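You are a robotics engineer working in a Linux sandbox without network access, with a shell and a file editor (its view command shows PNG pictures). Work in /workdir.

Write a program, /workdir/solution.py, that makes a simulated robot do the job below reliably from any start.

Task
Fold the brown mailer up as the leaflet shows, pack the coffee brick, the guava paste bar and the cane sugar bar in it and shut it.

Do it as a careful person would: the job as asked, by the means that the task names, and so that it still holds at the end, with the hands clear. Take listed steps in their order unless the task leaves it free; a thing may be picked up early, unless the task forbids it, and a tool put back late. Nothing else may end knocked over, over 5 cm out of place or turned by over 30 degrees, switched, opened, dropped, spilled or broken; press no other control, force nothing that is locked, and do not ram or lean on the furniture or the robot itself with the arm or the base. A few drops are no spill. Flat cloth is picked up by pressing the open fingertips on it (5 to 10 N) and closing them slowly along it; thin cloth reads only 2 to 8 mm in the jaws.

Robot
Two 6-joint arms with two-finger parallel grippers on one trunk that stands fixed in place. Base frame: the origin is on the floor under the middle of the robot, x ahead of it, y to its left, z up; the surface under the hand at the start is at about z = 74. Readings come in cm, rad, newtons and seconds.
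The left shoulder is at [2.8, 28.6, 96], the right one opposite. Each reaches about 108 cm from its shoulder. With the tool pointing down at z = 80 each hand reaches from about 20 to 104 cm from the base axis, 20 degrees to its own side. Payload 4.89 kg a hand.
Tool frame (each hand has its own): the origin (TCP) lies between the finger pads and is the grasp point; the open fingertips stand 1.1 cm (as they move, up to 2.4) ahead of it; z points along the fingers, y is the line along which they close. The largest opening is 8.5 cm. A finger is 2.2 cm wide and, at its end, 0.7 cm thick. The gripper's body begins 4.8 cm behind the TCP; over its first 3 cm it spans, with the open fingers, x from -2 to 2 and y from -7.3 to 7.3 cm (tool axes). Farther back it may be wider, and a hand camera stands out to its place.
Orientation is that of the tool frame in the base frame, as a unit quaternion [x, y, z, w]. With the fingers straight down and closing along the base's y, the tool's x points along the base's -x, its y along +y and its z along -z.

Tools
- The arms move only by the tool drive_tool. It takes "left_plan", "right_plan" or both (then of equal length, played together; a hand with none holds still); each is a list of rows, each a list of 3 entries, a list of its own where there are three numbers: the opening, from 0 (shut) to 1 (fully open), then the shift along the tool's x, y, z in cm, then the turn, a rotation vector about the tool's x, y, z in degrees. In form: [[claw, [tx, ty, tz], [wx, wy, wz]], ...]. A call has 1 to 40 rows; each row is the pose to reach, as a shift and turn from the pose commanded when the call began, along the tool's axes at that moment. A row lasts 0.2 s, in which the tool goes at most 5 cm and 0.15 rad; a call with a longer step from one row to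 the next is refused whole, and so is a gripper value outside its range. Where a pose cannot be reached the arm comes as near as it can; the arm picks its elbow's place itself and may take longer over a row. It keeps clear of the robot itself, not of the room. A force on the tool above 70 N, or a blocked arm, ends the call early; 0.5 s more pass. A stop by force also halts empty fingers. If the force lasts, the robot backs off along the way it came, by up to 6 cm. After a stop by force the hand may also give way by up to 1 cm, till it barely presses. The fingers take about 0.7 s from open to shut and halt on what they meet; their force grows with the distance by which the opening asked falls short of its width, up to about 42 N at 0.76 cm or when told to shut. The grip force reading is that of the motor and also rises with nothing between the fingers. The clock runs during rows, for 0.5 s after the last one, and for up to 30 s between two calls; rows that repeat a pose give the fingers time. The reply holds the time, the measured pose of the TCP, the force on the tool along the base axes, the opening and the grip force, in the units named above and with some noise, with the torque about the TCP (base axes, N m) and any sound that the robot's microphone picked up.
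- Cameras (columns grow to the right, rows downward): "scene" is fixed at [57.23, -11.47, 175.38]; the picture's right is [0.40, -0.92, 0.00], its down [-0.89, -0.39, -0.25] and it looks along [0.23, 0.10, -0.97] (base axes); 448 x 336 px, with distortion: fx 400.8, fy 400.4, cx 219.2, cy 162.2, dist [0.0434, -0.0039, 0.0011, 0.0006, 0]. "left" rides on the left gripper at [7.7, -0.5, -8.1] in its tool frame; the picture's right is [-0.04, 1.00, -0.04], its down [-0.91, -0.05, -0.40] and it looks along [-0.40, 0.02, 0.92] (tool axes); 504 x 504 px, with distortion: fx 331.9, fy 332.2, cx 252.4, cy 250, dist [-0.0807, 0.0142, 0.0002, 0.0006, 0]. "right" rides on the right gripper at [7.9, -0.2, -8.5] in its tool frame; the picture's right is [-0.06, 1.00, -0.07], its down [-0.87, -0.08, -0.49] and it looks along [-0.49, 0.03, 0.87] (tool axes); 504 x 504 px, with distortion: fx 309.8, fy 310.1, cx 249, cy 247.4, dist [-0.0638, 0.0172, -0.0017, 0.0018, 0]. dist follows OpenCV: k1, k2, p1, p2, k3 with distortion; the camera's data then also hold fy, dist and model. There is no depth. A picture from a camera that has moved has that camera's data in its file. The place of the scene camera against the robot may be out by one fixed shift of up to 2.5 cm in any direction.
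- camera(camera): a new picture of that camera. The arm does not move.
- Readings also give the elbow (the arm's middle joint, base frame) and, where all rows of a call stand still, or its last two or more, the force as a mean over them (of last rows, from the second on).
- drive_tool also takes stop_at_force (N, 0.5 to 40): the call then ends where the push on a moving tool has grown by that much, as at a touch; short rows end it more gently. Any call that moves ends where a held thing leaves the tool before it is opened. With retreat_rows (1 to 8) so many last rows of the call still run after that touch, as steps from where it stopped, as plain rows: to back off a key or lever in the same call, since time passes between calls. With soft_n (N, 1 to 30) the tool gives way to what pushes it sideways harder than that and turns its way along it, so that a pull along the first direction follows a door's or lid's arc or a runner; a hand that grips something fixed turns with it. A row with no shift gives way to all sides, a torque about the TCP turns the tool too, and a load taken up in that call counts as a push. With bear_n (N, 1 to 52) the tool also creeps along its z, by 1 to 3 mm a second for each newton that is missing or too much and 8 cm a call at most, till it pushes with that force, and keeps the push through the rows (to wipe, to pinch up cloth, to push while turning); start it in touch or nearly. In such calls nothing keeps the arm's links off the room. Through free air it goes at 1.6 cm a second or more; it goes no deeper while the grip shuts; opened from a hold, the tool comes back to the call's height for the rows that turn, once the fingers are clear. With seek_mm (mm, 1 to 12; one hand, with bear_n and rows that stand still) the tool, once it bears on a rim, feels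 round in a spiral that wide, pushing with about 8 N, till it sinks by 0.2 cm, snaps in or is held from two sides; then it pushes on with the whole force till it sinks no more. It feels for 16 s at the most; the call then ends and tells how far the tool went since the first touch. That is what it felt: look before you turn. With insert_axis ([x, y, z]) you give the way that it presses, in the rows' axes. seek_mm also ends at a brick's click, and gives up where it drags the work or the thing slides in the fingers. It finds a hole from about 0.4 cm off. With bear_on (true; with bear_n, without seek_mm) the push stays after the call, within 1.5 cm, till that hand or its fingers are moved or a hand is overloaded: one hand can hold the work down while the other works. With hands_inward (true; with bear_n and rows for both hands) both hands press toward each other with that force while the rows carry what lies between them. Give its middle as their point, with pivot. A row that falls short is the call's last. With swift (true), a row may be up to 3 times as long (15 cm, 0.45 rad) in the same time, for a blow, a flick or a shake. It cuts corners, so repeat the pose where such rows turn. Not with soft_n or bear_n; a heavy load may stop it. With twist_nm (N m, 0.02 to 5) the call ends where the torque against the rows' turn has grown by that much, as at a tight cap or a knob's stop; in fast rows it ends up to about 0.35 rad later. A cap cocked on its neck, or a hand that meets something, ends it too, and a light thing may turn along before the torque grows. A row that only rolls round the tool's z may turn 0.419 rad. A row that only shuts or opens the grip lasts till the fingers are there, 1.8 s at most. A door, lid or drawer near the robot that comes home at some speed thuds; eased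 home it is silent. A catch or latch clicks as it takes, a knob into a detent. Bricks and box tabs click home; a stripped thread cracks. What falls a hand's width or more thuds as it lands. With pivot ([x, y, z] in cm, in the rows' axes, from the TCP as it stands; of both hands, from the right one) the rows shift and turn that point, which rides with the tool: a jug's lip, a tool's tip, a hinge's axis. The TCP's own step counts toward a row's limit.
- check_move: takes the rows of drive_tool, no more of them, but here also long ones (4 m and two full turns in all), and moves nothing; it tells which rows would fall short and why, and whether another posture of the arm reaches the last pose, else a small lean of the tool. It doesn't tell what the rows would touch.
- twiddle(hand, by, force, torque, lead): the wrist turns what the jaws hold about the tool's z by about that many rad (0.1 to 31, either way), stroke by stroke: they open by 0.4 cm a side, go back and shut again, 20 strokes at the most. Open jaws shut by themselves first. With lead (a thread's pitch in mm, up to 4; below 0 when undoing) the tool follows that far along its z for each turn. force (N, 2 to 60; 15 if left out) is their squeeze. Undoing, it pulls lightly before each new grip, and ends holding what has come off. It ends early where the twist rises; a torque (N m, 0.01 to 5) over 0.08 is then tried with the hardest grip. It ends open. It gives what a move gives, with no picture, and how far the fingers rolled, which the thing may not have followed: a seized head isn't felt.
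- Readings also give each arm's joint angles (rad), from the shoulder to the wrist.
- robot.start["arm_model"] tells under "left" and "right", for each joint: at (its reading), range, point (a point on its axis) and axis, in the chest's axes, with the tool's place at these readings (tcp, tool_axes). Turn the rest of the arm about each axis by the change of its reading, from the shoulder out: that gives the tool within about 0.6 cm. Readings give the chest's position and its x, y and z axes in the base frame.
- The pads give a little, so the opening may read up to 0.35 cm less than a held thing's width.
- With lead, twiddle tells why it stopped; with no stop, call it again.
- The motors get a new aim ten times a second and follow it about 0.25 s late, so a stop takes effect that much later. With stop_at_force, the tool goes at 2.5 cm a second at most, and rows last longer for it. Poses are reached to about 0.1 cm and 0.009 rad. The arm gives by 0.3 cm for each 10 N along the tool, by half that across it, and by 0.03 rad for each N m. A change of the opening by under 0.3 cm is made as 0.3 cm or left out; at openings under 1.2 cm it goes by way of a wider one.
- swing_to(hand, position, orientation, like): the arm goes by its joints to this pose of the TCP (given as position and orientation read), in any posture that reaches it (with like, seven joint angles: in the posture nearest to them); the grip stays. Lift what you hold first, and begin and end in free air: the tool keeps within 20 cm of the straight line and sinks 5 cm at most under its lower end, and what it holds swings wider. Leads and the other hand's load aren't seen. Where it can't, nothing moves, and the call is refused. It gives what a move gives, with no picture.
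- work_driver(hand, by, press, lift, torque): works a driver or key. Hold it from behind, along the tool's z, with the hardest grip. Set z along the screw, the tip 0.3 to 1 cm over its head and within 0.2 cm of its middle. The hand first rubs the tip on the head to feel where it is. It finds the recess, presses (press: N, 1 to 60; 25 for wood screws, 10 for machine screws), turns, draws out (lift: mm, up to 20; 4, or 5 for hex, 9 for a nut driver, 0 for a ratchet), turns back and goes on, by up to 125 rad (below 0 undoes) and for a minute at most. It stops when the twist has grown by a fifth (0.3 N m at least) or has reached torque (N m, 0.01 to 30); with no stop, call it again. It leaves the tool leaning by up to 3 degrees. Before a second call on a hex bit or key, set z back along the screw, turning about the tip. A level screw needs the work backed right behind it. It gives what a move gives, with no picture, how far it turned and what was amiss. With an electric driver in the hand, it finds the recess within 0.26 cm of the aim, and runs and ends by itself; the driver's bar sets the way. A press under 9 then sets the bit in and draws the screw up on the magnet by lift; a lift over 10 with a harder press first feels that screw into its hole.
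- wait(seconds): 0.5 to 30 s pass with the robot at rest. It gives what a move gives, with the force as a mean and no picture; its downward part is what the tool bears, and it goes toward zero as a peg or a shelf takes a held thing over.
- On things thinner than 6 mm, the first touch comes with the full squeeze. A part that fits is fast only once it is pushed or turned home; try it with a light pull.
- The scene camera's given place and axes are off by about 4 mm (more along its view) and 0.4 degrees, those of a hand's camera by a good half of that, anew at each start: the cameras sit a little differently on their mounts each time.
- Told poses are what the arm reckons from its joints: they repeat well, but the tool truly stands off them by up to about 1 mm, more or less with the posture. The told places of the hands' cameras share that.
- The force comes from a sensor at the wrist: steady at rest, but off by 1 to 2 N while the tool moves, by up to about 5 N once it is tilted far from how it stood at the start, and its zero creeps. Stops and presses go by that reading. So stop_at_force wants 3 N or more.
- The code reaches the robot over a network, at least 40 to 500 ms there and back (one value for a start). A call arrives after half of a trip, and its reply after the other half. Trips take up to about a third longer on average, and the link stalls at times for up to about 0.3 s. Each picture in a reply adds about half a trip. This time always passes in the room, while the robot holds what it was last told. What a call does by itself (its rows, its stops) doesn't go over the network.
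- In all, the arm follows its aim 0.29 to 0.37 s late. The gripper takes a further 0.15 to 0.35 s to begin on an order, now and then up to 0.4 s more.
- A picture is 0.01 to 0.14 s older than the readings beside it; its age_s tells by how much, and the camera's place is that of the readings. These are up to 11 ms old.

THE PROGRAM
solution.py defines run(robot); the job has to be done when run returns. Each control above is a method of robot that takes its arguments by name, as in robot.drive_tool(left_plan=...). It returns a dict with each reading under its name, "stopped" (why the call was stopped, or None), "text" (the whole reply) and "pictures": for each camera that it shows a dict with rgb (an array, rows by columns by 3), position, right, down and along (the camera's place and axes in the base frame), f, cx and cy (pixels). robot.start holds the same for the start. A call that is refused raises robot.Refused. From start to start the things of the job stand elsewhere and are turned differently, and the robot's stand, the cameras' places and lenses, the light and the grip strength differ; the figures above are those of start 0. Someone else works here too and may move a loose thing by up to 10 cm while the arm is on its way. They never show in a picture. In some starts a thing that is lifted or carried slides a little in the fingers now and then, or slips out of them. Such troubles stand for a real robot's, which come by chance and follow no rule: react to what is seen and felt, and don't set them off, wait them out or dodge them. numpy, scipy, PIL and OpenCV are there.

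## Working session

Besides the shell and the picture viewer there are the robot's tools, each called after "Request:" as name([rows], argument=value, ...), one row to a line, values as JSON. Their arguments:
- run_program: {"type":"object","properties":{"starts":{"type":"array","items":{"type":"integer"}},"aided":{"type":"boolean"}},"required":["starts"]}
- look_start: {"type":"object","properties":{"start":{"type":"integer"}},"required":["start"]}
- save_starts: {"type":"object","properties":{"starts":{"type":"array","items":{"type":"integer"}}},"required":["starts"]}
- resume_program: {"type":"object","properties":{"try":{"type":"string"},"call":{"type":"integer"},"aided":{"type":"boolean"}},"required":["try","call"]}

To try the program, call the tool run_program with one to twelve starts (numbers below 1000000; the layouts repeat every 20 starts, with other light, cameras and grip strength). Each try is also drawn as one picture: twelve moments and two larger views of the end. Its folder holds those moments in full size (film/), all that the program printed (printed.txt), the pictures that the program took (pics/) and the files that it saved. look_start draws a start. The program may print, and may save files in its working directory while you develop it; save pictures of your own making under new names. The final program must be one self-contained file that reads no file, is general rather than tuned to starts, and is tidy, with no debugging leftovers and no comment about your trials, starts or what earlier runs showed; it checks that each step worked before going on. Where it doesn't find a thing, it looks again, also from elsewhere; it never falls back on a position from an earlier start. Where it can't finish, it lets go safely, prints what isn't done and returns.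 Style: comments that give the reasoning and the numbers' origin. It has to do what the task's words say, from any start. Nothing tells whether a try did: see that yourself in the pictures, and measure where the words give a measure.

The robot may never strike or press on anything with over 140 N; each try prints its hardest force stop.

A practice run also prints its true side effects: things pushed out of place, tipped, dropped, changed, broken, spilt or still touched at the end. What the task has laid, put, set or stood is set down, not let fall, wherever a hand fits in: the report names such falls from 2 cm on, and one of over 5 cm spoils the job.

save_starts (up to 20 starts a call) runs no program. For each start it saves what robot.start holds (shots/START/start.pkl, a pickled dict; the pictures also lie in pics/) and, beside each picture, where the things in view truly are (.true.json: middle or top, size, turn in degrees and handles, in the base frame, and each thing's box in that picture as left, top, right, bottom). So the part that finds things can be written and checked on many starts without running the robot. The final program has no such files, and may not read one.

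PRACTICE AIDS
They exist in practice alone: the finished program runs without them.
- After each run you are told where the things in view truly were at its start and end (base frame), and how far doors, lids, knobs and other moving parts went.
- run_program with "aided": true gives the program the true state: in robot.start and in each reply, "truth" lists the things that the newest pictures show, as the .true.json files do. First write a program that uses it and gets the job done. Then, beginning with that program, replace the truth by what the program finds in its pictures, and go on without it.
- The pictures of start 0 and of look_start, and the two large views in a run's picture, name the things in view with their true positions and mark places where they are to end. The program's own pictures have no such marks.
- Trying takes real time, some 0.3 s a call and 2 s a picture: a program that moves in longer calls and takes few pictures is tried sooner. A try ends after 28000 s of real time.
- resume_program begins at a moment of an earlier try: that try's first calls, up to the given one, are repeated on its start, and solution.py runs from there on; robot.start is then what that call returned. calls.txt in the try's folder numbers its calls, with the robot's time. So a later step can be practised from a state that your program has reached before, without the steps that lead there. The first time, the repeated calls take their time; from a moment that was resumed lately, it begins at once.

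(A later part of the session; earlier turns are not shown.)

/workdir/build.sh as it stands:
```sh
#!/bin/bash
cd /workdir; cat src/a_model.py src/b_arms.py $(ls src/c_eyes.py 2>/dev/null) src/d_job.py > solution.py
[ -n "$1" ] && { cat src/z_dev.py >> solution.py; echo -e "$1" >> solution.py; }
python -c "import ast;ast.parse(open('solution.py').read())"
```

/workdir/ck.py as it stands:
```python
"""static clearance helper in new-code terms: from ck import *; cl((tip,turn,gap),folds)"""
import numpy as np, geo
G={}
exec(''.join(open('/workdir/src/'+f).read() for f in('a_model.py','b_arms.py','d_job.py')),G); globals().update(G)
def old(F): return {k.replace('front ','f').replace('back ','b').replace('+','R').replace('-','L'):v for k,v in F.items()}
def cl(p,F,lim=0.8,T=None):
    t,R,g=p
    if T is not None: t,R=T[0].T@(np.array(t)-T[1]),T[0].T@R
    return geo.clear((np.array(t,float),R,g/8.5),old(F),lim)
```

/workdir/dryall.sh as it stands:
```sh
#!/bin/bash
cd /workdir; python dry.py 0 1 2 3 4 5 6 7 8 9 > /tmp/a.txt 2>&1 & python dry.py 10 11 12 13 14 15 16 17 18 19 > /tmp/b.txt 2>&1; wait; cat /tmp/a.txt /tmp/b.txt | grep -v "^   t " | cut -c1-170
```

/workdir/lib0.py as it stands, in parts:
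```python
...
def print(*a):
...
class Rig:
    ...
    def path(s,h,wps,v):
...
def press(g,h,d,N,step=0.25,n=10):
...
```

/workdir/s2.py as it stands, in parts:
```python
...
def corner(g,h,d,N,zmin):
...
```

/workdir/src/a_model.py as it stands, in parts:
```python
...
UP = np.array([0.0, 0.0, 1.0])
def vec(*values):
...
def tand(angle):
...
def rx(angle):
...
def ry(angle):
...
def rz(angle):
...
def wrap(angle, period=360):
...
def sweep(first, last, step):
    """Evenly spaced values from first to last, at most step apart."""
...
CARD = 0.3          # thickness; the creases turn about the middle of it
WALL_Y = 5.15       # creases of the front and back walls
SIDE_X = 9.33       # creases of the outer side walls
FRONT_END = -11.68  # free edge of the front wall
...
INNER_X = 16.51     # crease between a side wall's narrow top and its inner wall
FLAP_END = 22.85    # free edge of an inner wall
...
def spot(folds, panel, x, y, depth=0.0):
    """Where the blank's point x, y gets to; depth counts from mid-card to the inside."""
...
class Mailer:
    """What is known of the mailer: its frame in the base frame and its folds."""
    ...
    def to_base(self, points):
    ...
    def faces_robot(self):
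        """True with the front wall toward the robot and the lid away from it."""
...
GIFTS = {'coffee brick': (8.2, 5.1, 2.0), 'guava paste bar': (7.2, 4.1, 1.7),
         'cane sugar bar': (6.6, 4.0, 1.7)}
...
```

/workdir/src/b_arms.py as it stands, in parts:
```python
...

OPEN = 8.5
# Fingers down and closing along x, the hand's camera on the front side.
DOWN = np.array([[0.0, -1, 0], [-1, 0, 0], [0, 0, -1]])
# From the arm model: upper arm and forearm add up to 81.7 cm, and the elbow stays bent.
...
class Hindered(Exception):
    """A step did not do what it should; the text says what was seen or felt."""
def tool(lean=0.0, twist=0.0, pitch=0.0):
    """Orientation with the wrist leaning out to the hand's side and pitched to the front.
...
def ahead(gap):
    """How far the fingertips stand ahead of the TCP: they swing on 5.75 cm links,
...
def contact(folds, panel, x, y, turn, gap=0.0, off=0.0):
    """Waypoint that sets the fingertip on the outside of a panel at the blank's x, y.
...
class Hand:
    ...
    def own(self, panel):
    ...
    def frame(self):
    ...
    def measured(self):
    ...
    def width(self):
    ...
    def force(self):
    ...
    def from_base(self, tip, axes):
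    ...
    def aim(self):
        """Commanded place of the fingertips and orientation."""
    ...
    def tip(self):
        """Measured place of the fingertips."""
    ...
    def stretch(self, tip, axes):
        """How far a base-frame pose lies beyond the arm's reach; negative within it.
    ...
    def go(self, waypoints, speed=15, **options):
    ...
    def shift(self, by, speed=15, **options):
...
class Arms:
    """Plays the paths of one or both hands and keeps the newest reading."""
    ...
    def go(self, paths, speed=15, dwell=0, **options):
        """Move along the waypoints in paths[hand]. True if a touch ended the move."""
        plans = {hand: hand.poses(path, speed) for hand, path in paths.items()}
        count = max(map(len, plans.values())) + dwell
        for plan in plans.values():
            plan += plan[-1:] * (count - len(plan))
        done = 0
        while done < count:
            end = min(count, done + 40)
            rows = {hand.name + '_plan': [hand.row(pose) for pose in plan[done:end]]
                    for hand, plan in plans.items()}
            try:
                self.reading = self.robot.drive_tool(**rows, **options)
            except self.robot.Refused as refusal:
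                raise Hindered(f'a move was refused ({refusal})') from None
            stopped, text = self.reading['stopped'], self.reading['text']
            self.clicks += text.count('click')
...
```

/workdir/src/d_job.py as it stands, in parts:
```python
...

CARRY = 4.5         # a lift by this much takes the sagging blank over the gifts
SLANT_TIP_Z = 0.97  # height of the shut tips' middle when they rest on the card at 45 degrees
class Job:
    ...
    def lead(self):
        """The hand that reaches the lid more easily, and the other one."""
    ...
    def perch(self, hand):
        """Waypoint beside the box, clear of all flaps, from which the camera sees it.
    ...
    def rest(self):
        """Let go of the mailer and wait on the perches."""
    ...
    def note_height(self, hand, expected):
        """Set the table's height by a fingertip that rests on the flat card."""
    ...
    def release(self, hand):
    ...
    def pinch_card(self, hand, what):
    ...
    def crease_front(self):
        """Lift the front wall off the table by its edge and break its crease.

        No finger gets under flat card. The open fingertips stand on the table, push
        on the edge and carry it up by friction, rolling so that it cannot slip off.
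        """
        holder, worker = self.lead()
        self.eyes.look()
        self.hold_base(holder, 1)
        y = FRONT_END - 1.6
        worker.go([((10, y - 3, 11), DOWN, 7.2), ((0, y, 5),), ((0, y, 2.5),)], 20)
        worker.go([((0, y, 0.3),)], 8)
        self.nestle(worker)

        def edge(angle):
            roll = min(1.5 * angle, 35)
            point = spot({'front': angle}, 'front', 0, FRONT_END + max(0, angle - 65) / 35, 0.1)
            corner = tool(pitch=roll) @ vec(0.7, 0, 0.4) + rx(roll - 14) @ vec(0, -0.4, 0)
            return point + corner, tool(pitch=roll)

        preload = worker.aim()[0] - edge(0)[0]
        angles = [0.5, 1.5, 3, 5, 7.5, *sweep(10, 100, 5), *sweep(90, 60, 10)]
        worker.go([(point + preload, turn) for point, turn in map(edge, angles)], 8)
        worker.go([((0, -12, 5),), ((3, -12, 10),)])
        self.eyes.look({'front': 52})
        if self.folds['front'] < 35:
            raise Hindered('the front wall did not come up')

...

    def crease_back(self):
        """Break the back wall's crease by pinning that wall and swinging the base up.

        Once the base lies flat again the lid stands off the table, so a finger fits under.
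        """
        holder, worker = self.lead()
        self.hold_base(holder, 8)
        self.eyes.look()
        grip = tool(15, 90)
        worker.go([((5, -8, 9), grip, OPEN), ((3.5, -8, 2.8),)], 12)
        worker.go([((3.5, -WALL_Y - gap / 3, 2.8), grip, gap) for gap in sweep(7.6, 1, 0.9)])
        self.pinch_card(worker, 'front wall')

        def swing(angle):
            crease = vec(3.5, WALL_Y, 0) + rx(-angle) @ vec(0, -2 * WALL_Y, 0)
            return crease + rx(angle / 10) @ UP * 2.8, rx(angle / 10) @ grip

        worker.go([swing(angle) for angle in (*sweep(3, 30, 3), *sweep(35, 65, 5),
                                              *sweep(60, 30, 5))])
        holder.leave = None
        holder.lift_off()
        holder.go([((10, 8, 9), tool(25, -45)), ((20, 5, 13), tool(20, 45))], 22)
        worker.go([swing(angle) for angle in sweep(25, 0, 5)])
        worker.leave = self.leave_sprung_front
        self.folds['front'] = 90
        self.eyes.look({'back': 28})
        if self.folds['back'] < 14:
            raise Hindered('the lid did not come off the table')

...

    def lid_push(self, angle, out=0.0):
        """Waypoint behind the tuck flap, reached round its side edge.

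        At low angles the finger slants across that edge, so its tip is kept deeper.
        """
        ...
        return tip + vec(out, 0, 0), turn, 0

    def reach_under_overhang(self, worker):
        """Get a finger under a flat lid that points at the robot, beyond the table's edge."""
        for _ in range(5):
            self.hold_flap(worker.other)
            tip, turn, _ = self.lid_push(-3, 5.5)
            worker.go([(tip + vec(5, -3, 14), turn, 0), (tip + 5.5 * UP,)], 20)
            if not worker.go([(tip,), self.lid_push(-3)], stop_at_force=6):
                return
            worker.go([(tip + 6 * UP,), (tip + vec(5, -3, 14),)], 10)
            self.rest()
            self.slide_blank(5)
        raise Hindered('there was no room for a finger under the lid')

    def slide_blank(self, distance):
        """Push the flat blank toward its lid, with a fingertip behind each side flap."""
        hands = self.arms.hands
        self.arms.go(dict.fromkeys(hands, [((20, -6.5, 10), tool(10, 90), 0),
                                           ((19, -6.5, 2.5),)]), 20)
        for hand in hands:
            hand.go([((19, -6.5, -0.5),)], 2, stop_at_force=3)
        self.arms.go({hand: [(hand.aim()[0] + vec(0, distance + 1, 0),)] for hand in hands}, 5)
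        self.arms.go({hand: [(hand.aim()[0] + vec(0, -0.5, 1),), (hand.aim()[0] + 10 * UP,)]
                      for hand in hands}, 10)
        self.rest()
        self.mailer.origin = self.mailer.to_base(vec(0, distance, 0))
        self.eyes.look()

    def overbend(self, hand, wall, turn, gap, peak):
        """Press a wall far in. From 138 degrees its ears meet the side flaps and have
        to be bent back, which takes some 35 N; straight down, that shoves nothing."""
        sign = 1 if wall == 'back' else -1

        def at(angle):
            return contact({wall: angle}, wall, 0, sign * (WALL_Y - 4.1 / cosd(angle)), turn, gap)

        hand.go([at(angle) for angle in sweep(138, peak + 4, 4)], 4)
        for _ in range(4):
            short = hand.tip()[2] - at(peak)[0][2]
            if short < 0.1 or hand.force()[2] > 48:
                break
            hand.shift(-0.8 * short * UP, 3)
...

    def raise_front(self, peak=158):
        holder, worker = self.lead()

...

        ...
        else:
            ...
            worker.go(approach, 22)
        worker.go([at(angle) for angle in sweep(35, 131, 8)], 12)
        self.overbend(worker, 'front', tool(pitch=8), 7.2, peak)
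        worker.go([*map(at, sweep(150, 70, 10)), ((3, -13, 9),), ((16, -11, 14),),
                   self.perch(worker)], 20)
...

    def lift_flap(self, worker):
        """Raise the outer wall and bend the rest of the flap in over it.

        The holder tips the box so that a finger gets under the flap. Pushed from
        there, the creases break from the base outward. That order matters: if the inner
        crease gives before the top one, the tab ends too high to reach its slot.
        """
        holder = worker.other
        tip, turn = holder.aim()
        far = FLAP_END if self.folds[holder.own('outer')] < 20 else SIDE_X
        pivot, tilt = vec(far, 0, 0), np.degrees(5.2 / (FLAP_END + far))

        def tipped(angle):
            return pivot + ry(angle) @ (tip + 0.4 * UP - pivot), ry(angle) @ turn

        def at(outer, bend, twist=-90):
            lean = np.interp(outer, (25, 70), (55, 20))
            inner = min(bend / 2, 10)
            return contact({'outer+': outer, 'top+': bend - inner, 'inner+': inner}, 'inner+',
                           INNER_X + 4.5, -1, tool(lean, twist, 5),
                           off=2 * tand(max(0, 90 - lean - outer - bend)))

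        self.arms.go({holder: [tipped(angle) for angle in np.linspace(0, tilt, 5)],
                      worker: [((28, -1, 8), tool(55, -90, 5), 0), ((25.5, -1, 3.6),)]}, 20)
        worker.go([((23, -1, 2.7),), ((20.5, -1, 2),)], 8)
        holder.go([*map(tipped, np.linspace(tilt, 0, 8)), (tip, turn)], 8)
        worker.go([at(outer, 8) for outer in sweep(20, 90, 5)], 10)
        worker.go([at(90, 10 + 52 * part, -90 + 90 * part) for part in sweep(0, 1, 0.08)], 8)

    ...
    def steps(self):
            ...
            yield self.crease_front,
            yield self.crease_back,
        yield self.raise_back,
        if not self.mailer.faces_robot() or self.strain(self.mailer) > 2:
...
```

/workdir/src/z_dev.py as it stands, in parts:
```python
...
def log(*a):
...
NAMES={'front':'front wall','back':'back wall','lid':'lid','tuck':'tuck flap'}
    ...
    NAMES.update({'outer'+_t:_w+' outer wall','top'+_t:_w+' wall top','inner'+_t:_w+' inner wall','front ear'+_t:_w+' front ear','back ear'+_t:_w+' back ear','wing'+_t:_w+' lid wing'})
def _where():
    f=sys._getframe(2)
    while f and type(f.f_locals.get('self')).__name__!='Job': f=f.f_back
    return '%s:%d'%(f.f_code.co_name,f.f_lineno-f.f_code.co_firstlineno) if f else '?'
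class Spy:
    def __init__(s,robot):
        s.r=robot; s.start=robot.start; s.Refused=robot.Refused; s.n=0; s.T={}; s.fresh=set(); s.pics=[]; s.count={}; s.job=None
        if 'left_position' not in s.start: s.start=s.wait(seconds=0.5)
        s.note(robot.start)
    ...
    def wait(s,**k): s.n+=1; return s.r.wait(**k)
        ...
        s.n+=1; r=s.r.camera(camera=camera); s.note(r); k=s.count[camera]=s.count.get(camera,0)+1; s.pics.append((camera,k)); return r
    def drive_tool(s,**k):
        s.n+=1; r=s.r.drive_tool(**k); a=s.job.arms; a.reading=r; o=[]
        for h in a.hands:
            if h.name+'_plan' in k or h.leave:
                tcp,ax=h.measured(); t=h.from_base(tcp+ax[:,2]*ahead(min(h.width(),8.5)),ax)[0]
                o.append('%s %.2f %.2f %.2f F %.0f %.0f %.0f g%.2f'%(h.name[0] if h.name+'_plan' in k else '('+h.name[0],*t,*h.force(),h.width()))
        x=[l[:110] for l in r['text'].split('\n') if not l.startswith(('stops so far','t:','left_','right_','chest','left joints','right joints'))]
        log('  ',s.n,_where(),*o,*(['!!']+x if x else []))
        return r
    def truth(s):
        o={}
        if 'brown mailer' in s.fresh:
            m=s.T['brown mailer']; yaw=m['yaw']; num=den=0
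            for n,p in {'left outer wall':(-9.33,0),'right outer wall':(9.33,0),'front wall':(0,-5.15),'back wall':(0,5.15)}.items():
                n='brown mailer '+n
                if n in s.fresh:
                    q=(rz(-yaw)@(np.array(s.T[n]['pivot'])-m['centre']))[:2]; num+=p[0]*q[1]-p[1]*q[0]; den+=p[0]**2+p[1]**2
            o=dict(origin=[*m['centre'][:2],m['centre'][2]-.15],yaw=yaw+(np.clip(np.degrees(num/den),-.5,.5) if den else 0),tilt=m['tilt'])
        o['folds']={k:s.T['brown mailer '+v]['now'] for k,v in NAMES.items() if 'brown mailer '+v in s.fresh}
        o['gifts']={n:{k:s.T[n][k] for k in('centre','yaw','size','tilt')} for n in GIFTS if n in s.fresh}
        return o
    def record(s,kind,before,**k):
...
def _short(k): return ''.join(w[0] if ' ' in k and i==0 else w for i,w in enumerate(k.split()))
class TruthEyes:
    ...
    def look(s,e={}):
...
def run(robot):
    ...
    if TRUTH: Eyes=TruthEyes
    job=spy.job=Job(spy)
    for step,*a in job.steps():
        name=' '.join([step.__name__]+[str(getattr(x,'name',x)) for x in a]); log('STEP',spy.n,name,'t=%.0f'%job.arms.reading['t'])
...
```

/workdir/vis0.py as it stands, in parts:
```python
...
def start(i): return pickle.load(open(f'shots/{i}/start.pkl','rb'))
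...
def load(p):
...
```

View /workdir/v/a.png

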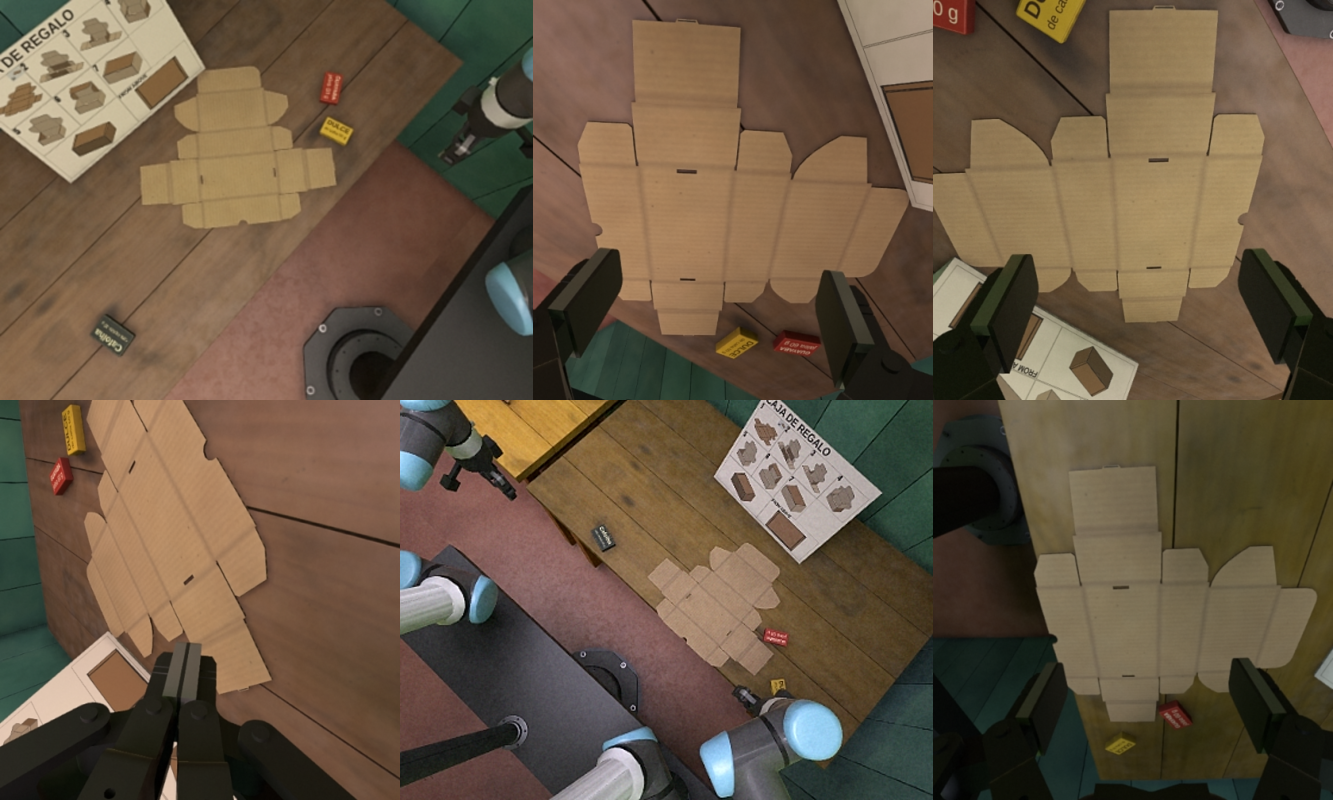

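```bash
cd /workdir && cat > t4.py <<'E'
from vis0 import *
def ray(c,u,v):
    K=np.array([[c['f'],0,c['cx']],[0,c['fy'],c['cy']],[0,0,1]]); x,y=cv2.undistortPoints(np.array([[[u,v]]],float),K,c['dist'])[0,0]
    d=c['along']+x*c['right']+y*c['down']; return d/np.linalg.norm(d)
c=load('runs/039_start104/pics/002_scene.png'); z=truth(4)['brown mailer']['foot_top_z'][0]
k=336/400; px=lambda x,y:((x-400)*k,(y-400)*k)
bl,br,tr=[ray(c,*px(*p)) for p in((713,472),(801,563),(882,492))]
on=lambda d:c['position']+d*(z-c['position'][2])/d[2]
A,B=on(bl),on(br); u=(B-A)/np.linalg.norm(B-A); t=(B-c['position'])@u/(tr@u); print(A,B,np.linalg.norm(B-A),c['position']+t*tr, c['position'])
a=load('runs/039_start113/pics/002_scene.png'); b=load('runs/039_start113/pics/006_right.png'); print(truth(13)['brown mailer']['foot_top_z'])
for p,q in (((72,182),(1138,366)),((95,139),(1090,370)),((205,72),(955,258))):
    d1=ray(a,p[0]*k,p[1]*k); d2=ray(b,(q[0]-933)*1.26,q[1]*1.26); s=np.linalg.lstsq(np.c_[d1,-d2],b['position']-a['position'],rcond=None)[0]; print(a['position']+s[0]*d1,b['position']+s[1]*d2)
E
python t4.py
```

```text
[94.34206105 12.52850826 73.8       ] [ 87.42716809 -31.42413969  73.8       ] 44.493269225115725 [ 78.43601588 -30.00959795 126.14121318] [ 28.27 -23.26 180.62]
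[74.9, 75.2]
[99.0919421  11.54351385 75.45135421] [99.09840781 11.53883093 75.45392842]
[100.67666788   0.55622599  78.65230899] [100.99522999   0.24436805  78.81374402]
[ 94.11636699 -29.84230356  73.64335884] [ 94.66039921 -31.15414349  74.25298156]
```

```bash
cd /workdir && cat > t4.py <<'E'
from vis0 import *
import glob
def ray(c,u,v):
    K=np.array([[c['f'],0,c['cx']],[0,c['fy'],c['cy']],[0,0,1]]); x,y=cv2.undistortPoints(np.array([[[u,v]]],float),K,c['dist'])[0,0]
    d=c['along']+x*c['right']+y*c['down']; return d/np.linalg.norm(d)
S=cv2.SIFT_create()
for i in range(20):
    P=start(i)['pictures']; pts=[]; T=truth(i)['brown mailer']; z=T['foot_top_z'][0]
    F={n:S.detectAndCompute(cv2.resize(c['rgb'],None,fx=2,fy=2,interpolation=cv2.INTER_CUBIC),None) for n,c in P.items()}
    for n,m in(('scene','right'),('scene','left'),('left','right')):
        a,b=P[n],P[m]
        for x,y in cv2.BFMatcher().knnMatch(F[n][1],F[m][1],2):
            if x.distance<.8*y.distance:
                d1=ray(a,*(np.array(F[n][0][x.queryIdx].pt)/2)); d2=ray(b,*(np.array(F[m][0][x.trainIdx].pt)/2)); s=np.linalg.lstsq(np.c_[d1,-d2],b['position']-np.array(a['position']),rcond=None)[0]
                p,q=a['position']+s[0]*d1,b['position']+s[1]*d2
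                if np.linalg.norm(p-q)<3 and p[0]>85 and z-3<q[2]<z+40: pts.append(q-[0,0,z])
    if len(pts)>8:
        pts=np.array(pts); w=np.ones(len(pts))
        for _ in range(10):
            A=np.c_[pts[:,:2],w*0+1]; k=np.linalg.lstsq(A*w[:,None],pts[:,2]*w,rcond=None)[0]; w=1/(1+(A@k-pts[:,2])**2)
        print(i,len(pts),'slope',np.degrees(np.arctan(np.hypot(*k[:2]))).round(),'z',pts[:,2].min().round(),pts[:,2].max().round())
E
python t4.py
```

```text
0 29 slope 4.0 z 1.0 25.0
1 42 slope 14.0 z -2.0 15.0
2 30 slope 27.0 z -3.0 16.0
3 14 slope 4.0 z -2.0 13.0
4 14 slope 53.0 z -1.0 12.0
5 22 slope 29.0 z -0.0 12.0
6 12 slope 16.0 z -2.0 6.0
7 21 slope 34.0 z -2.0 5.0
9 9 slope 12.0 z -1.0 11.0
10 31 slope 7.0 z -2.0 14.0
11 11 slope 13.0 z -1.0 9.0
13 15 slope 24.0 z -0.0 6.0
14 45 slope 20.0 z -1.0 12.0
15 19 slope 12.0 z -0.0 16.0
18 33 slope 35.0 z -0.0 23.0
19 54 slope 3.0 z -2.0 7.0
```

```bash
cd /workdir && cat > t4.py <<'E'
from vis0 import *
def ray(c,u,v):
    K=np.array([[c['f'],0,c['cx']],[0,c['fy'],c['cy']],[0,0,1]]); x,y=cv2.undistortPoints(np.array([[[u,v]]],float),K,c['dist'])[0,0]
    d=c['along']+x*c['right']+y*c['down']; return d/np.linalg.norm(d)
k=336/400
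for f,i,o,P in(('104',4,(400,400),((713,472),(801,563),(761,402))),('113',13,(0,0),((72,182),(205,72),(0,130))),('113',13,(0,0),((205,72),(72,182),(162,0)))):
    c=load(f'runs/039_start{f}/pics/002_scene.png'); z=truth(i)['brown mailer']['foot_top_z'][0]
    bl,br,tl=[ray(c,(p[0]-o[0])*k,(p[1]-o[1])*k) for p in P]
    on=lambda d:c['position']+d*(z-c['position'][2])/d[2]
    A,B=on(bl),on(br); u=(B-A)/np.linalg.norm(B-A); t=(A-c['position'])@u/(tl@u); T=c['position']+t*tl-A; print(A.round(),B.round(),T.round(1),np.degrees(np.arctan2(T[2],np.hypot(*T[:2]))).round(), (tl@u).round(2))
E
python t4.py
```

```text
[94. 13. 74.] [ 87. -31.  74.] [15.2 -2.4 20.2] 53.0 -0.37
[99. 12. 75.] [ 94. -29.  75.] [ 7.1 -1.  21.5] 72.0 -0.16
[ 94. -29.  75.] [99. 12. 75.] [10.3 -1.4 17.4] 59.0 -0.23
```

```bash
cd /workdir
cat > ed.py <<'E'
"""from ed import *: put(file, text) replaces methods/functions of the same name (or inserts after `after`), drop(file, names), sub(file, old, new)"""
import re,ast
def _span(src,name,cls=None):
    for n in ast.walk(ast.parse(src)):
        if isinstance(n,(ast.Module,ast.ClassDef)) and (cls is None or getattr(n,'name',None)==cls):
            for m in n.body:
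                if isinstance(m,(ast.FunctionDef,ast.ClassDef)) and m.name==name: return min([m.lineno]+[d.lineno for d in m.decorator_list])-1,m.end_lineno
def put(f,text,after=None,cls=None):
    f='/workdir/src/'+f; text=text.strip('\n'); ind=re.match(' *',text).group()
    for block in re.split(r'\n+(?=%s(?:def|class) )'%ind,text):
        src=open(f).read(); L=src.split('\n'); name=re.match(r' *(?:def|class) (\w+)',block).group(1); s=_span(src,name,cls)
        if s: L[s[0]:s[1]]=block.split('\n')
        else: e=_span(src,after,cls)[1]; L[e:e]=['']*(1 if ind else 2)+block.split('\n')
        open(f,'w').write('\n'.join(L)); after=name
def drop(f,*names):
    f='/workdir/src/'+f
    for name in names:
        src=open(f).read(); L=src.split('\n'); a,b=_span(src,name)
        while b<len(L)-1 and not L[b].strip(): b+=1
        del L[a:b]; open(f,'w').write('\n'.join(L))
def sub(f,old,new):
    f='/workdir/src/'+f; s=open(f).read(); assert s.count(old)==1,(s.count(old),old); open(f,'w').write(s.replace(old,new))
E
cat > t4.py <<'E'
from ed import *
put('b_arms.py','''
    def bear(self, force, slant=0):
        """Press down from a little above, and keep pressing after the call."""
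        axis = (self.frame() @ rx(-slant) @ -UP @ self.axes).tolist()
        self.go([()], dwell=6, bear_n=force, insert_axis=axis, bear_on=True)

    def lift_off(self):
        """End a press. The aim lay up to 2 cm under the card, so first the arm relaxes."""
        self.go([(self.aim()[0] + UP * rise,) for rise in (0.3, 0.7, 1.1, 1.5, 2, 2.6, 3.4)])
        self.tcp, self.axes = self.measured()
''')
sub('b_arms.py','done + 40','done + MOST_ROWS')
sub('b_arms.py','OPEN = 8.5\n','OPEN = 8.5\nMOST_ROWS = 40\n')
drop('d_job.py','crease_back','lid_push')
put('d_job.py','''
    def hold_base(self, hand):
        """Pin the blank on its middle line, where pushes along y cannot turn it."""
        if hand.leave:
            return
        hand.go([((6, 1, 12), rz(20) @ tool(45, -90), 0), ((0, 1, 4),)], 20)
        hand.go([((0, 1, 1.5),)], 8)
        hand.leave = self.leave_press
        hand.bear(38, slant=18)     # pressing straight down, the arm also pushes outward
        self.note_height(hand, SLANT_TIP_Z)

    def hold_flap(self, hand):
        """Pin a side flap with both fingers, out of the way of the lid and its wings."""
        self.release(hand)
        hand.go([((20, 0, 10), tool(20, 90), 7.65), ((17.6, 0, 4),)], 20)
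        hand.go([((17.6, 0, 1),)], 5)
        hand.leave = self.leave_press
        hand.bear(25)   # open fingers curl in from about 22 N each
        self.note_height(hand, 0.45)

    def tipping(self, holder, edge, angle):
        """Waypoints that roll the held mailer about the line x = edge on the table."""
        (tip, turn), pivot = holder.aim(), vec(edge, 0, 0)
        free = vec(*tip[:2], holder.tip()[2])
        return [(tip, turn)] + [(pivot + ry(part) @ (free - pivot), ry(part) @ turn)
                                for part in np.linspace(0, angle, 8)]
''')
sub('d_job.py','self.hold_base(holder, 1)','self.hold_base(holder)')
sub('d_job.py',"""            point = spot({'front': angle}, 'front', 0, FRONT_END + max(0, angle - 65) / 35, 0.1)
""","""            depth = np.interp(angle, (10, 65, 100), (0, 0.6, 1.4))
            point = spot({'front': angle}, 'front', 0, FRONT_END + depth, 0.1)
""")
put('d_job.py','''
    def fork(self, angle, aside=(0, 0, 0), shut=0.0):
        """Waypoint with the tuck flap's side edge lying on the lower of the open fingers.

        With the lid past upright the fingers can shut and stand up behind it.
        """
        turn, gap = tool(58 - 38 * shut), OPEN * (1 - shut)
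        edge = spot({'back': angle}, 'tuck', 7.75, 23.4, -CARD / 2)
        return edge + turn @ vec(-1.1, gap / 2, 2.3) + shut * vec(-1.5, 1.65, 0) + aside, turn, gap

    def reach_under_lid(self, worker):
        """Get a finger under the flat lid by tipping the blank sideways by its front wall."""
        holder, grip = worker.other, tool(15, 90)
        self.hold_base(worker)
        holder.go([((5, -8, 9), grip, OPEN), ((3.5, -8, 2.8),)], 12)
        holder.leave = self.leave_sprung_front
        holder.go([((3.5, -WALL_Y - gap / 3, 2.8), grip, gap) for gap in sweep(7.6, 0.4, 0.9)])
        self.pinch_card(holder, 'front wall')
        self.release(worker)
        tipping = self.tipping(holder, 13.8, 16)
        self.arms.go({holder: tipping, worker: [self.fork(11, (8, -1, 4))]}, 20)
        worker.go([self.fork(11, (4, 0, 0.5)), self.fork(11)], 8)
        holder.go(tipping[::-1], 4)
        self.hold_flap(holder)
''',after='nestle')
put('d_job.py','''
    def reach_under_overhang(self, worker):
        """Get a finger under a flat lid that points at the robot, beyond the table's edge.

        Where the finger meets the table instead, the blank is pushed out that much farther.
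        """
        for _ in range(3):
            self.hold_flap(worker.other)
            way = [self.fork(-5, aside) for aside in ((8, 0, 16), (0, 6, 7), (0, 6, 0), (0, 0, 0))]
            worker.go(way[:2], 20)
            if not worker.go(way[2:], stop_at_force=7):
                return
            missing = worker.tip()[1] - way[3][0][1]
            worker.go([(worker.aim()[0] + vec(0, 6 - missing, 0.3),), *way[1::-1]], 10)
            self.rest()
            self.slide_blank(missing + 1)
        raise Hindered('there was no room for a finger under the lid')

    def overbend(self, hand, wall, goal):
        """Press a wall on till the fingertips are down at the height of the goal.

        From 138 degrees its ears meet the side flaps and have to be bent back, which
        takes some 30 N. Slanted by 20 degrees, that push slips neither on the wall nor
        the blank on the table. The crease sets further while it is held.
        """
        inward, zero = (-1 if wall == 'back' else 1), hand.force()
        for _ in range(14):
            short, (_, across, down) = hand.tip()[2] - goal[2], hand.force() - zero
            if short < 0.1 or down > 42:
                break
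            sink = min(short + 0.1, 0.5)
            steer = np.clip((tand(20) * down + inward * across) * 0.025, -0.3, 0.3)
            hand.shift(vec(0, inward * (0.5 * sink + steer), -sink), 4)
        self.arms.wait(DWELL)

    def raise_back(self, peak=158):
        worker, _ = self.lead()
        if self.mailer.faces_robot():
            self.reach_under_lid(worker)
        else:
            self.reach_under_overhang(worker)
        first = 11 if self.mailer.faces_robot() else 0
        self.eyes.look({'back': first})

        def on_wall(angle):
            return contact({'back': angle}, 'back', 0, 10.7, turn)

        # The long lever raises the wall; then the finger slides down onto the wall
        # itself, since the lid's crease would break before the ears gave way.
        turn = tool(0, -90, -15)
        slide = [contact({'back': 125, 'lid': 3}, 'lid', 4, 21, turn),
                 contact({'back': 128, 'lid': 3}, 'lid', 0, 12, turn), on_wall(134)]
        worker.go([self.fork(angle, shut=np.interp(angle, (95, 125), (0, 1)))
                   for angle in (*sweep(first, 95, 5), *sweep(98, 125, 3))])
        worker.go(slide, 10)
        self.overbend(worker, 'back', on_wall(peak)[0])
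        worker.go([on_wall(150), on_wall(142), *slide[::-1],
                   *(self.fork(angle, shut=1) for angle in sweep(125, 80, 7)),
                   self.fork(80, (14, 0, 0), 1), self.perch(worker)])
        self.folds.update({'back ear+': -23, 'back ear-': -23})
        self.eyes.look({'back': 90})
        if self.folds['back'] < 78:
            raise Hindered('the back wall does not stand')
''')
sub('d_job.py',"""        worker.go([at(angle) for angle in sweep(35, 131, 8)], 12)
        self.overbend(worker, 'front', tool(pitch=8), 7.2, peak)
""","""        worker.go([at(angle) for angle in sweep(35, 134, 8)], 12)
        self.overbend(worker, 'front', at(peak)[0])
""")
sub('d_job.py',"def raise_front(self, peak=158)","def raise_front(self, peak=154)")
sub('d_job.py',"            yield self.crease_back,\n","")
sub('d_job.py',"CARRY = 4.5 ","DWELL = 20\nCARRY = 4.5 ")
put('d_job.py','''
    def lift_flap(self, worker):
        """Raise the outer wall and bend the rest of the flap in over it.

        The holder tips the box so that a finger gets under the flap. Pushed from
        there, the creases break from the base outward. That order matters: if the inner
        crease gives before the top one, the tab ends too high to reach its slot. So the
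        finger then pushes only 2 cm beyond them, which loads the top one a third more.
        """
        holder = worker.other
        far = FLAP_END if self.folds[holder.own('outer')] < 20 else SIDE_X
        tipping = self.tipping(holder, far, np.degrees(5.2 / (FLAP_END + far)))

        def at(outer, bend, lever, twist=-90):
            lean = np.interp(outer, (25, 70), (55, 20))
            inner = min(bend / 2, 10)
            return contact({'outer+': outer, 'top+': bend - inner, 'inner+': inner}, 'inner+',
                           INNER_X + lever, -1, tool(lean, twist, 5),
                           off=2 * tand(max(0, 90 - lean - outer - bend)))

        self.arms.go({holder: tipping,
                      worker: [((28, -1, 8), tool(55, -90, 5), 0), ((25.5, -1, 3.6),)]}, 20)
        worker.go([((23, -1, 2.7),), ((20.5, -1, 2),)], 8)
        holder.go(tipping[::-1], 8)
        worker.go([at(outer, 8, np.interp(outer, (55, 85), (4.5, 2))) for outer in sweep(20, 90, 5)]
                  + [at(90, bend, 2) for bend in sweep(12, 62, 5)], 10)
        worker.go([at(90, 62, 2 + 2.5 * part, -90 + 90 * part) for part in sweep(0, 1, 0.08)], 8)
''')
put('z_dev.py','''
    def drive_tool(s,**k):
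        s.n+=1; r=s.r.drive_tool(**k); a=s.job.arms; a.reading=r; o=[]
        for h in a.hands:
            if h.name+'_plan' in k or h.leave:
                tcp,ax=h.measured(); t=h.from_base(tcp+ax[:,2]*ahead(min(h.width(),8.5)),ax)[0]; f=h.force()
                old=s.held.get(h.name); mv=h.name+'_plan' in k
                if mv or old is None or abs(old-f).max()>3: o.append('%s %.2f %.2f %.2f F%.0f %.0f %.0f g%.2f'%(h.name[0] if mv else '('+h.name[0],*t,*(f.round()+0),h.width())); s.held[h.name]=f
        x=[('LEFT' if 'left the tool' in l else 'TOUCH' if 'changed by as much' in l else l[:110]) for l in r['text'].split('\\n') if not l.startswith(('stops so far','t:','left_','right_','chest','left joints','right joints'))]
        T={t['name']:t for t in r.get('truth') or []}
        for key,v in NAMES.items():
            t=T.get('brown mailer '+v)
            if t and abs(t['now']-s.live.get(key,0))>2: s.live[key]=t['now']; o.append('%s=%.0f'%(_short(key),t['now']))
        t=T.get('brown mailer')
        if t:
            p=np.r_[a.mailer.from_base(t['centre'])[:2],wrap(t['yaw']-a.mailer.yaw)/4,t['tilt']/6]
            if abs(p-s.live.get('p',p*0)).max()>.3 and abs(p).max()>.3 and s.n>2: o.append('M %.1f %.1f y%.0f t%.0f'%(*p[:2],p[2]*4,p[3]*6)); s.live['p']=p
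        log(' ',s.n,_where(),*o,*(['!!']+x if x else []))
        return r
''')
sub('z_dev.py',"s.job=None\n","s.job=None; s.live={}; s.held={}\n")
sub('z_dev.py',"def _where():\n    f=sys._getframe(2)","FINE={}\ndef _where():\n    f=sys._getframe(2)")
sub('z_dev.py',"    job=spy.job=Job(spy)\n","""    job=spy.job=Job(spy); go=job.arms.go
    def fine(*a,**k):
        globals()['MOST_ROWS']=FINE.get(_where().split(':')[0],40); return go(*a,**k)
    job.arms.go=fine
""")
E
python t4.py && ./dryall.sh && cat > t4.py <<'E'
from ck import *
J=Job.__new__(Job)
for a in (11,30,60,80,95,104,113,125): print(a,J.fork(a,shut=np.interp(a,(95,125),(0,1)))[0].round(1),cl(J.fork(a,shut=np.interp(a,(95,125),(0,1))),{'back':a},1.5)[:130])
R=ry(-16); T=(R,vec(-13.8,0,0)-R@vec(-13.8,0,0))
for s in((8,-1,4),(6,0,2),(4,0,.5),(2,0,0),(0,0,0)): print(s,cl(J.fork(11,s),{},2.2,T).replace('table','T')[-200:])
print(cl(J.fork(-5),{},2.2)[-200:])
E
python t4.py | sed 's/[a-z+-]*\/T:[-0-9.]* *//g'
```

```text
== 0 [72.2, 4.4] 93.0
   raise_back | reach -39.4 left raise_back:21 | joint 0.0 l6 reach_under_overhang:8
   turn_round | (array([72.,  4., 74.]), -95)
   pack coffee brick -1 | ease 9 right pick:21
== 1 [70.7, -12.6] 66.0
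   raise_back | reach -31.2 right raise_back:19 | joint 0.0 r6 raise_back:19 | table 1.3 right reach_under_overhang:9
   turn_round | (array([ 71., -13.,  74.]), -90)
== 2 [59.9, -13.2] -90.0
== 3 [76.0, 3.3] -107.0
== 4 [54.1, -19.0] -92.0
== 5 [63.3, 1.0] -110.0
== 6 [61.7, -0.2] -78.0
== 7 [69.3, -12.7] 112.0
   raise_back | reach -22.1 left raise_back:19 | joint 0.0 l6 raise_back:19 | table -0.2 left reach_under_overhang:9
   turn_round | (array([ 69., -13.,  74.]), -90)
== 8 [57.6, -8.5] -108.0
== 9 [81.4, 0.7] 93.0
   raise_back | reach -39.1 left raise_back:19 | joint 0.0 l6 reach_under_overhang:8
   turn_round | (array([81.,  1., 74.]), -90) | ease 12 left turn_round:23
   raise_front | ease 12 left raise_front:14
   shut_lid left | ease 12 left shut_lid:24
== 10 [67.2, -2.5] -106.0
== 11 [61.2, 0.7] -112.0
== 12 [63.9, -5.4] -62.0
== 13 [69.3, -15.3] -135.0
   find_blank | ease 15 left find_blank:9
   turn_round | (array([ 69., -15.,  75.]), -90) | ease 7 left leave_press:3
== 14 [68.0, 2.1] -95.0
== 15 [67.2, 14.1] -109.0
   pack coffee brick -1 | ease 9 right pick:21
== 16 [70.1, 9.6] -73.0
== 17 [58.0, -13.9] -82.0
   raise_front | joint 6.3 r3 raise_front:26
== 18 [63.3, 7.0] -72.0
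== 19 [75.8, 18.9] -96.0
   raise_back | far -2.5 r raise_back:17 | table -0.6 right reach_under_lid:11 | ease 57 right reach_under_lid:11
   pack coffee brick -1 | ease 8 right pick:21
   pack cane sugar bar 0 | ease 8 right pick:21
   shut_lid right | ease 14 right shut_lid:24
11 [ 3.5 24.2  5.9] pad-/tuck:0.05 fol-/tuck:0.58 spr-/lid:1.24 fol-/lid:1.49
30 [ 3.5 22.1 11.5] pad-/tuck:0.10 fol-/tuck:0.48 spr-/lid:1.28 fol-/lid:1.28
60 [ 3.5 15.5 18.3] pad-/tuck:0.13 fol-/tuck:0.19 fol-/lid:0.83 pad-/lid:0.89 fol-/wingR:1.31 pad-/wingR:1.31
80 [ 3.5  9.6 20.5] fol-/tuck:-0.08 pad-/tuck:0.05 pad-/lid:0.31 fol-/lid:0.74 pad-/wingR:1.09 fol-/wingR:1.25
95 [ 3.5  4.8 20.7] pad-/tuck:-0.14 fol-/tuck:-0.11 pad-/lid:-0.11 fol-/lid:0.73 pad-/wingR:1.06 fol-/wingR:1.27
104 [ 3.6  2.5 18.5] pad-/lid:-0.03 fol-/tuck:0.01 pad-/tuck:0.07 fol-/lid:0.76 spr-/tuck:1.04 fol-/wingR:1.14 pad+/tuck:1.15 pad-/wingR:1.15 fol+/tuck
113 [ 4.1  0.2 16.1] pad-/lid:0.01 pad-/tuck:0.30 fol-/tuck:0.32 spr-/tuck:0.71 fol-/lid:0.72 pad+/tuck:0.94 fol-/wingR:1.15 pad-/wingR:1.24 fol+/tuck:
125 [ 5.5 -2.4 13. ] pad-/lid:-0.03 pad+/lid:0.11 pad-/tuck:0.64 pad+/tuck:0.64 fol-/tuck:0.68 fol-/lid:0.74 fol+/tuck:0.97 fol+/lid:1.20 fol-/wingR:1.
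(8, -1, 4) 
(6, 0, 2) wr3wr2
(4, 0, 0.5) wr3wr2
(2, 0, 0) wr3wr2cam/wingR:1.94
(0, 0, 0) cam/wingR:0.97 wr3wr2body/wingR:1.67
pad-/table:-3.44 fol-/table:-2.82 cou-/table:-2.82 spr-/table:-1.69 drv-/table:0.07 pad-/tuck:1.37 spr-/lid:1.42 fol-/lid:1.60 fol-/tuck:1.79 spr-/tuck:1.87 pad-/lid:1.88 spr-/wingR:1.97
```

```bash
cd /workdir && cat > t4.py <<'E'
from ck import *
from tab import truth
import pickle,os
J=Job.__new__(Job)
class R: pass
for i in (19,3,16,15,13,14,10):
    T=truth(i)
    for j in(i+20,i+40):
        if os.path.exists(f'shots/{j}'): T={**truth(j),**T}
    t=T['brown mailer']; r=R(); r.start=pickle.load(open(f'shots/{i}/start.pkl','rb')); M=Mailer(np.array(t['centre'])-[0,0,.15],t['yaw']); a=Arms(r,M)
    print(i,[M.from_base(T[g]['centre'])[:2].round() for g in GIFTS if g in T])
    for h in a.hands:
        o=[]
        for sw,lean in((0,58),(0,50),(0,42),(-10,58),(-10,50),(-20,50),(-20,42),(-30,45)):
            turn=rz(sw)@tool(lean); tip=spot({'back':11},'tuck',7.75,23.4,-.15)+turn@vec(-1.1,4.25,2.3)
            o.append('%.1f'%h.stretch(*h.to_base(tip,turn)))
        print('  ',h.name,*o)
E
python t4.py
```

```text
19 [array([22., 15.]), array([-14., -15.]), array([25., 25.])]
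   left 6.0 5.5 5.2 2.2 2.4 -0.2 0.5 -1.7
   right 6.9 7.5 8.6 5.3 5.9 4.6 5.9 4.3
3 [array([-26., -17.]), array([39., 11.]), array([29., 16.])]
   left 12.2 11.8 11.5 8.6 8.8 6.3 7.0 4.8
   right -3.3 -2.7 -1.7 -4.8 -4.3 -5.6 -4.3 -5.8
16 [array([-27.,  17.]), array([26., -7.]), array([29.,  7.])]
   left -11.2 -10.7 -9.8 -13.2 -12.6 -14.1 -12.9 -14.5
   right 9.6 9.7 9.9 6.6 7.1 5.0 5.9 3.9
15 [array([11., 30.]), array([-25., -20.]), array([31., 23.])]
   left 3.1 2.1 1.4 -0.8 -1.1 -4.0 -3.5 -5.9
   right -9.5 -9.0 -7.8 -10.8 -10.3 -11.3 -9.9 -11.2
13 [array([-30., -33.]), array([25., 19.]), array([24.,  8.])]
   left 23.9 22.7 21.7 19.9 19.4 16.4 16.7 14.3
   right -26.7 -26.0 -24.7 -27.9 -27.2 -28.2 -26.7 -27.9
14 [array([-18.,  16.]), array([22., 18.]), array([34.,  8.])]
   left -1.4 -1.2 -0.8 -4.2 -3.7 -5.6 -4.6 -6.6
   right -5.5 -5.0 -4.2 -7.5 -6.9 -8.5 -7.3 -9.0
10 [array([-28.,   5.]), array([38.,  5.]), array([14., 23.])]
   left 4.3 4.2 4.3 1.0 1.4 -0.9 0.0 -2.0
   right -12.9 -12.2 -11.2 -14.6 -14.0 -15.3 -14.1 -15.6
```

```bash
cd /workdir && cat > t4.py <<'E'
from ed import *
put('d_job.py','''
    def fork(self, angle, aside=(0, 0, 0), shut=0.0):
        """Waypoint with the tuck flap's side edge lying on the lower of the open fingers.

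        With the lid past upright the fingers can shut and stand up behind it.
        """
        lean, twist = (58, 0) if self.mailer.faces_robot() else (50, 179)
        turn, gap = tool(lean + (20 - lean) * shut), OPEN * (1 - shut)
        edge = spot({'back': angle}, 'tuck', 7.75, 23.4, -CARD / 2)
        tip = edge + turn @ vec(-1.1, gap / 2, 2.3) + shut * vec(-1.5, 1.65, 0) + aside
        return tip, turn @ rz(-twist), gap
''')
sub('d_job.py',"""        tipping = self.tipping(holder, 13.8, 16)
""","""        # A far blank is drawn nearer; its base lies 12 cm or more from the table's edge.
        pull = vec(0, -np.clip(worker.stretch(*worker.to_base(*self.fork(11)[:2])) + 1, 0, 6.5), 0)
        holder.shift(pull, 5)
        self.mailer.origin = self.mailer.to_base(pull)
        tipping = self.tipping(holder, 13.8, 15)
""")
sub('d_job.py',"self.fork(11, (8, -1, 4))","self.fork(11, (8, -3, 4))")
sub('d_job.py',"turn = tool(0, -90, -15)","turn = tool(0, 90, -15)")
E
python t4.py && ./dryall.sh
```

```text
== 0 [72.2, 4.4] 93.0
   turn_round | (array([72.,  4., 74.]), -95)
   pack coffee brick -1 | ease 9 right pick:21
== 1 [70.7, -12.6] 66.0
   turn_round | (array([ 71., -13.,  74.]), -90)
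== 2 [59.9, -13.2] -90.0
== 3 [76.0, 3.3] -107.0
== 4 [54.1, -19.0] -92.0
== 5 [63.3, 1.0] -110.0
== 6 [61.7, -0.2] -78.0
== 7 [69.3, -12.7] 112.0
   turn_round | (array([ 69., -13.,  74.]), -90)
== 8 [57.6, -8.5] -108.0
== 9 [81.4, 0.7] 93.0
   turn_round | (array([81.,  1., 74.]), -90) | ease 12 left turn_round:23
   raise_front | ease 12 left raise_front:14
   shut_lid left | ease 12 left shut_lid:24
== 10 [67.2, -2.5] -106.0
== 11 [61.2, 0.7] -112.0
== 12 [63.9, -5.4] -62.0
== 13 [69.3, -15.3] -135.0
   find_blank | ease 15 left find_blank:9
   turn_round | (array([ 69., -15.,  75.]), -90) | ease 7 left leave_press:3
== 14 [68.0, 2.1] -95.0
== 15 [67.2, 14.1] -109.0
   pack coffee brick -1 | ease 9 right pick:21
== 16 [70.1, 9.6] -73.0
== 17 [58.0, -13.9] -82.0
   raise_front | joint 6.3 r3 raise_front:26
== 18 [63.3, 7.0] -72.0
== 19 [75.8, 18.9] -96.0
   raise_back | ease 7 right raise_back:19
   pack coffee brick -1 | ease 8 right pick:21
   pack cane sugar bar 0 | ease 8 right pick:21
   shut_lid right | ease 4 right shut_lid:24
```

```bash
cd /workdir && cat > lg.sh <<'E'
#!/bin/bash
# lg.sh RUN_START FROM_PATTERN [N]  : log from first match on
f=$(ls -d /workdir/runs/${1/_/_start})/log.txt; grep -m1 -A${3:-40} -- "$2" $f | grep -v "rest:4\|stand_clear" | sed 's/ g0.00//g; s/\(\.[0-9]\)0\b/\1/g' | cut -c1-${W:-170}
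E
chmod +x lg.sh; ./build.sh "TRUTH=True\nFINE={'lift_flap':6,'roll_flap':8}"
```

```text
(no output)
```

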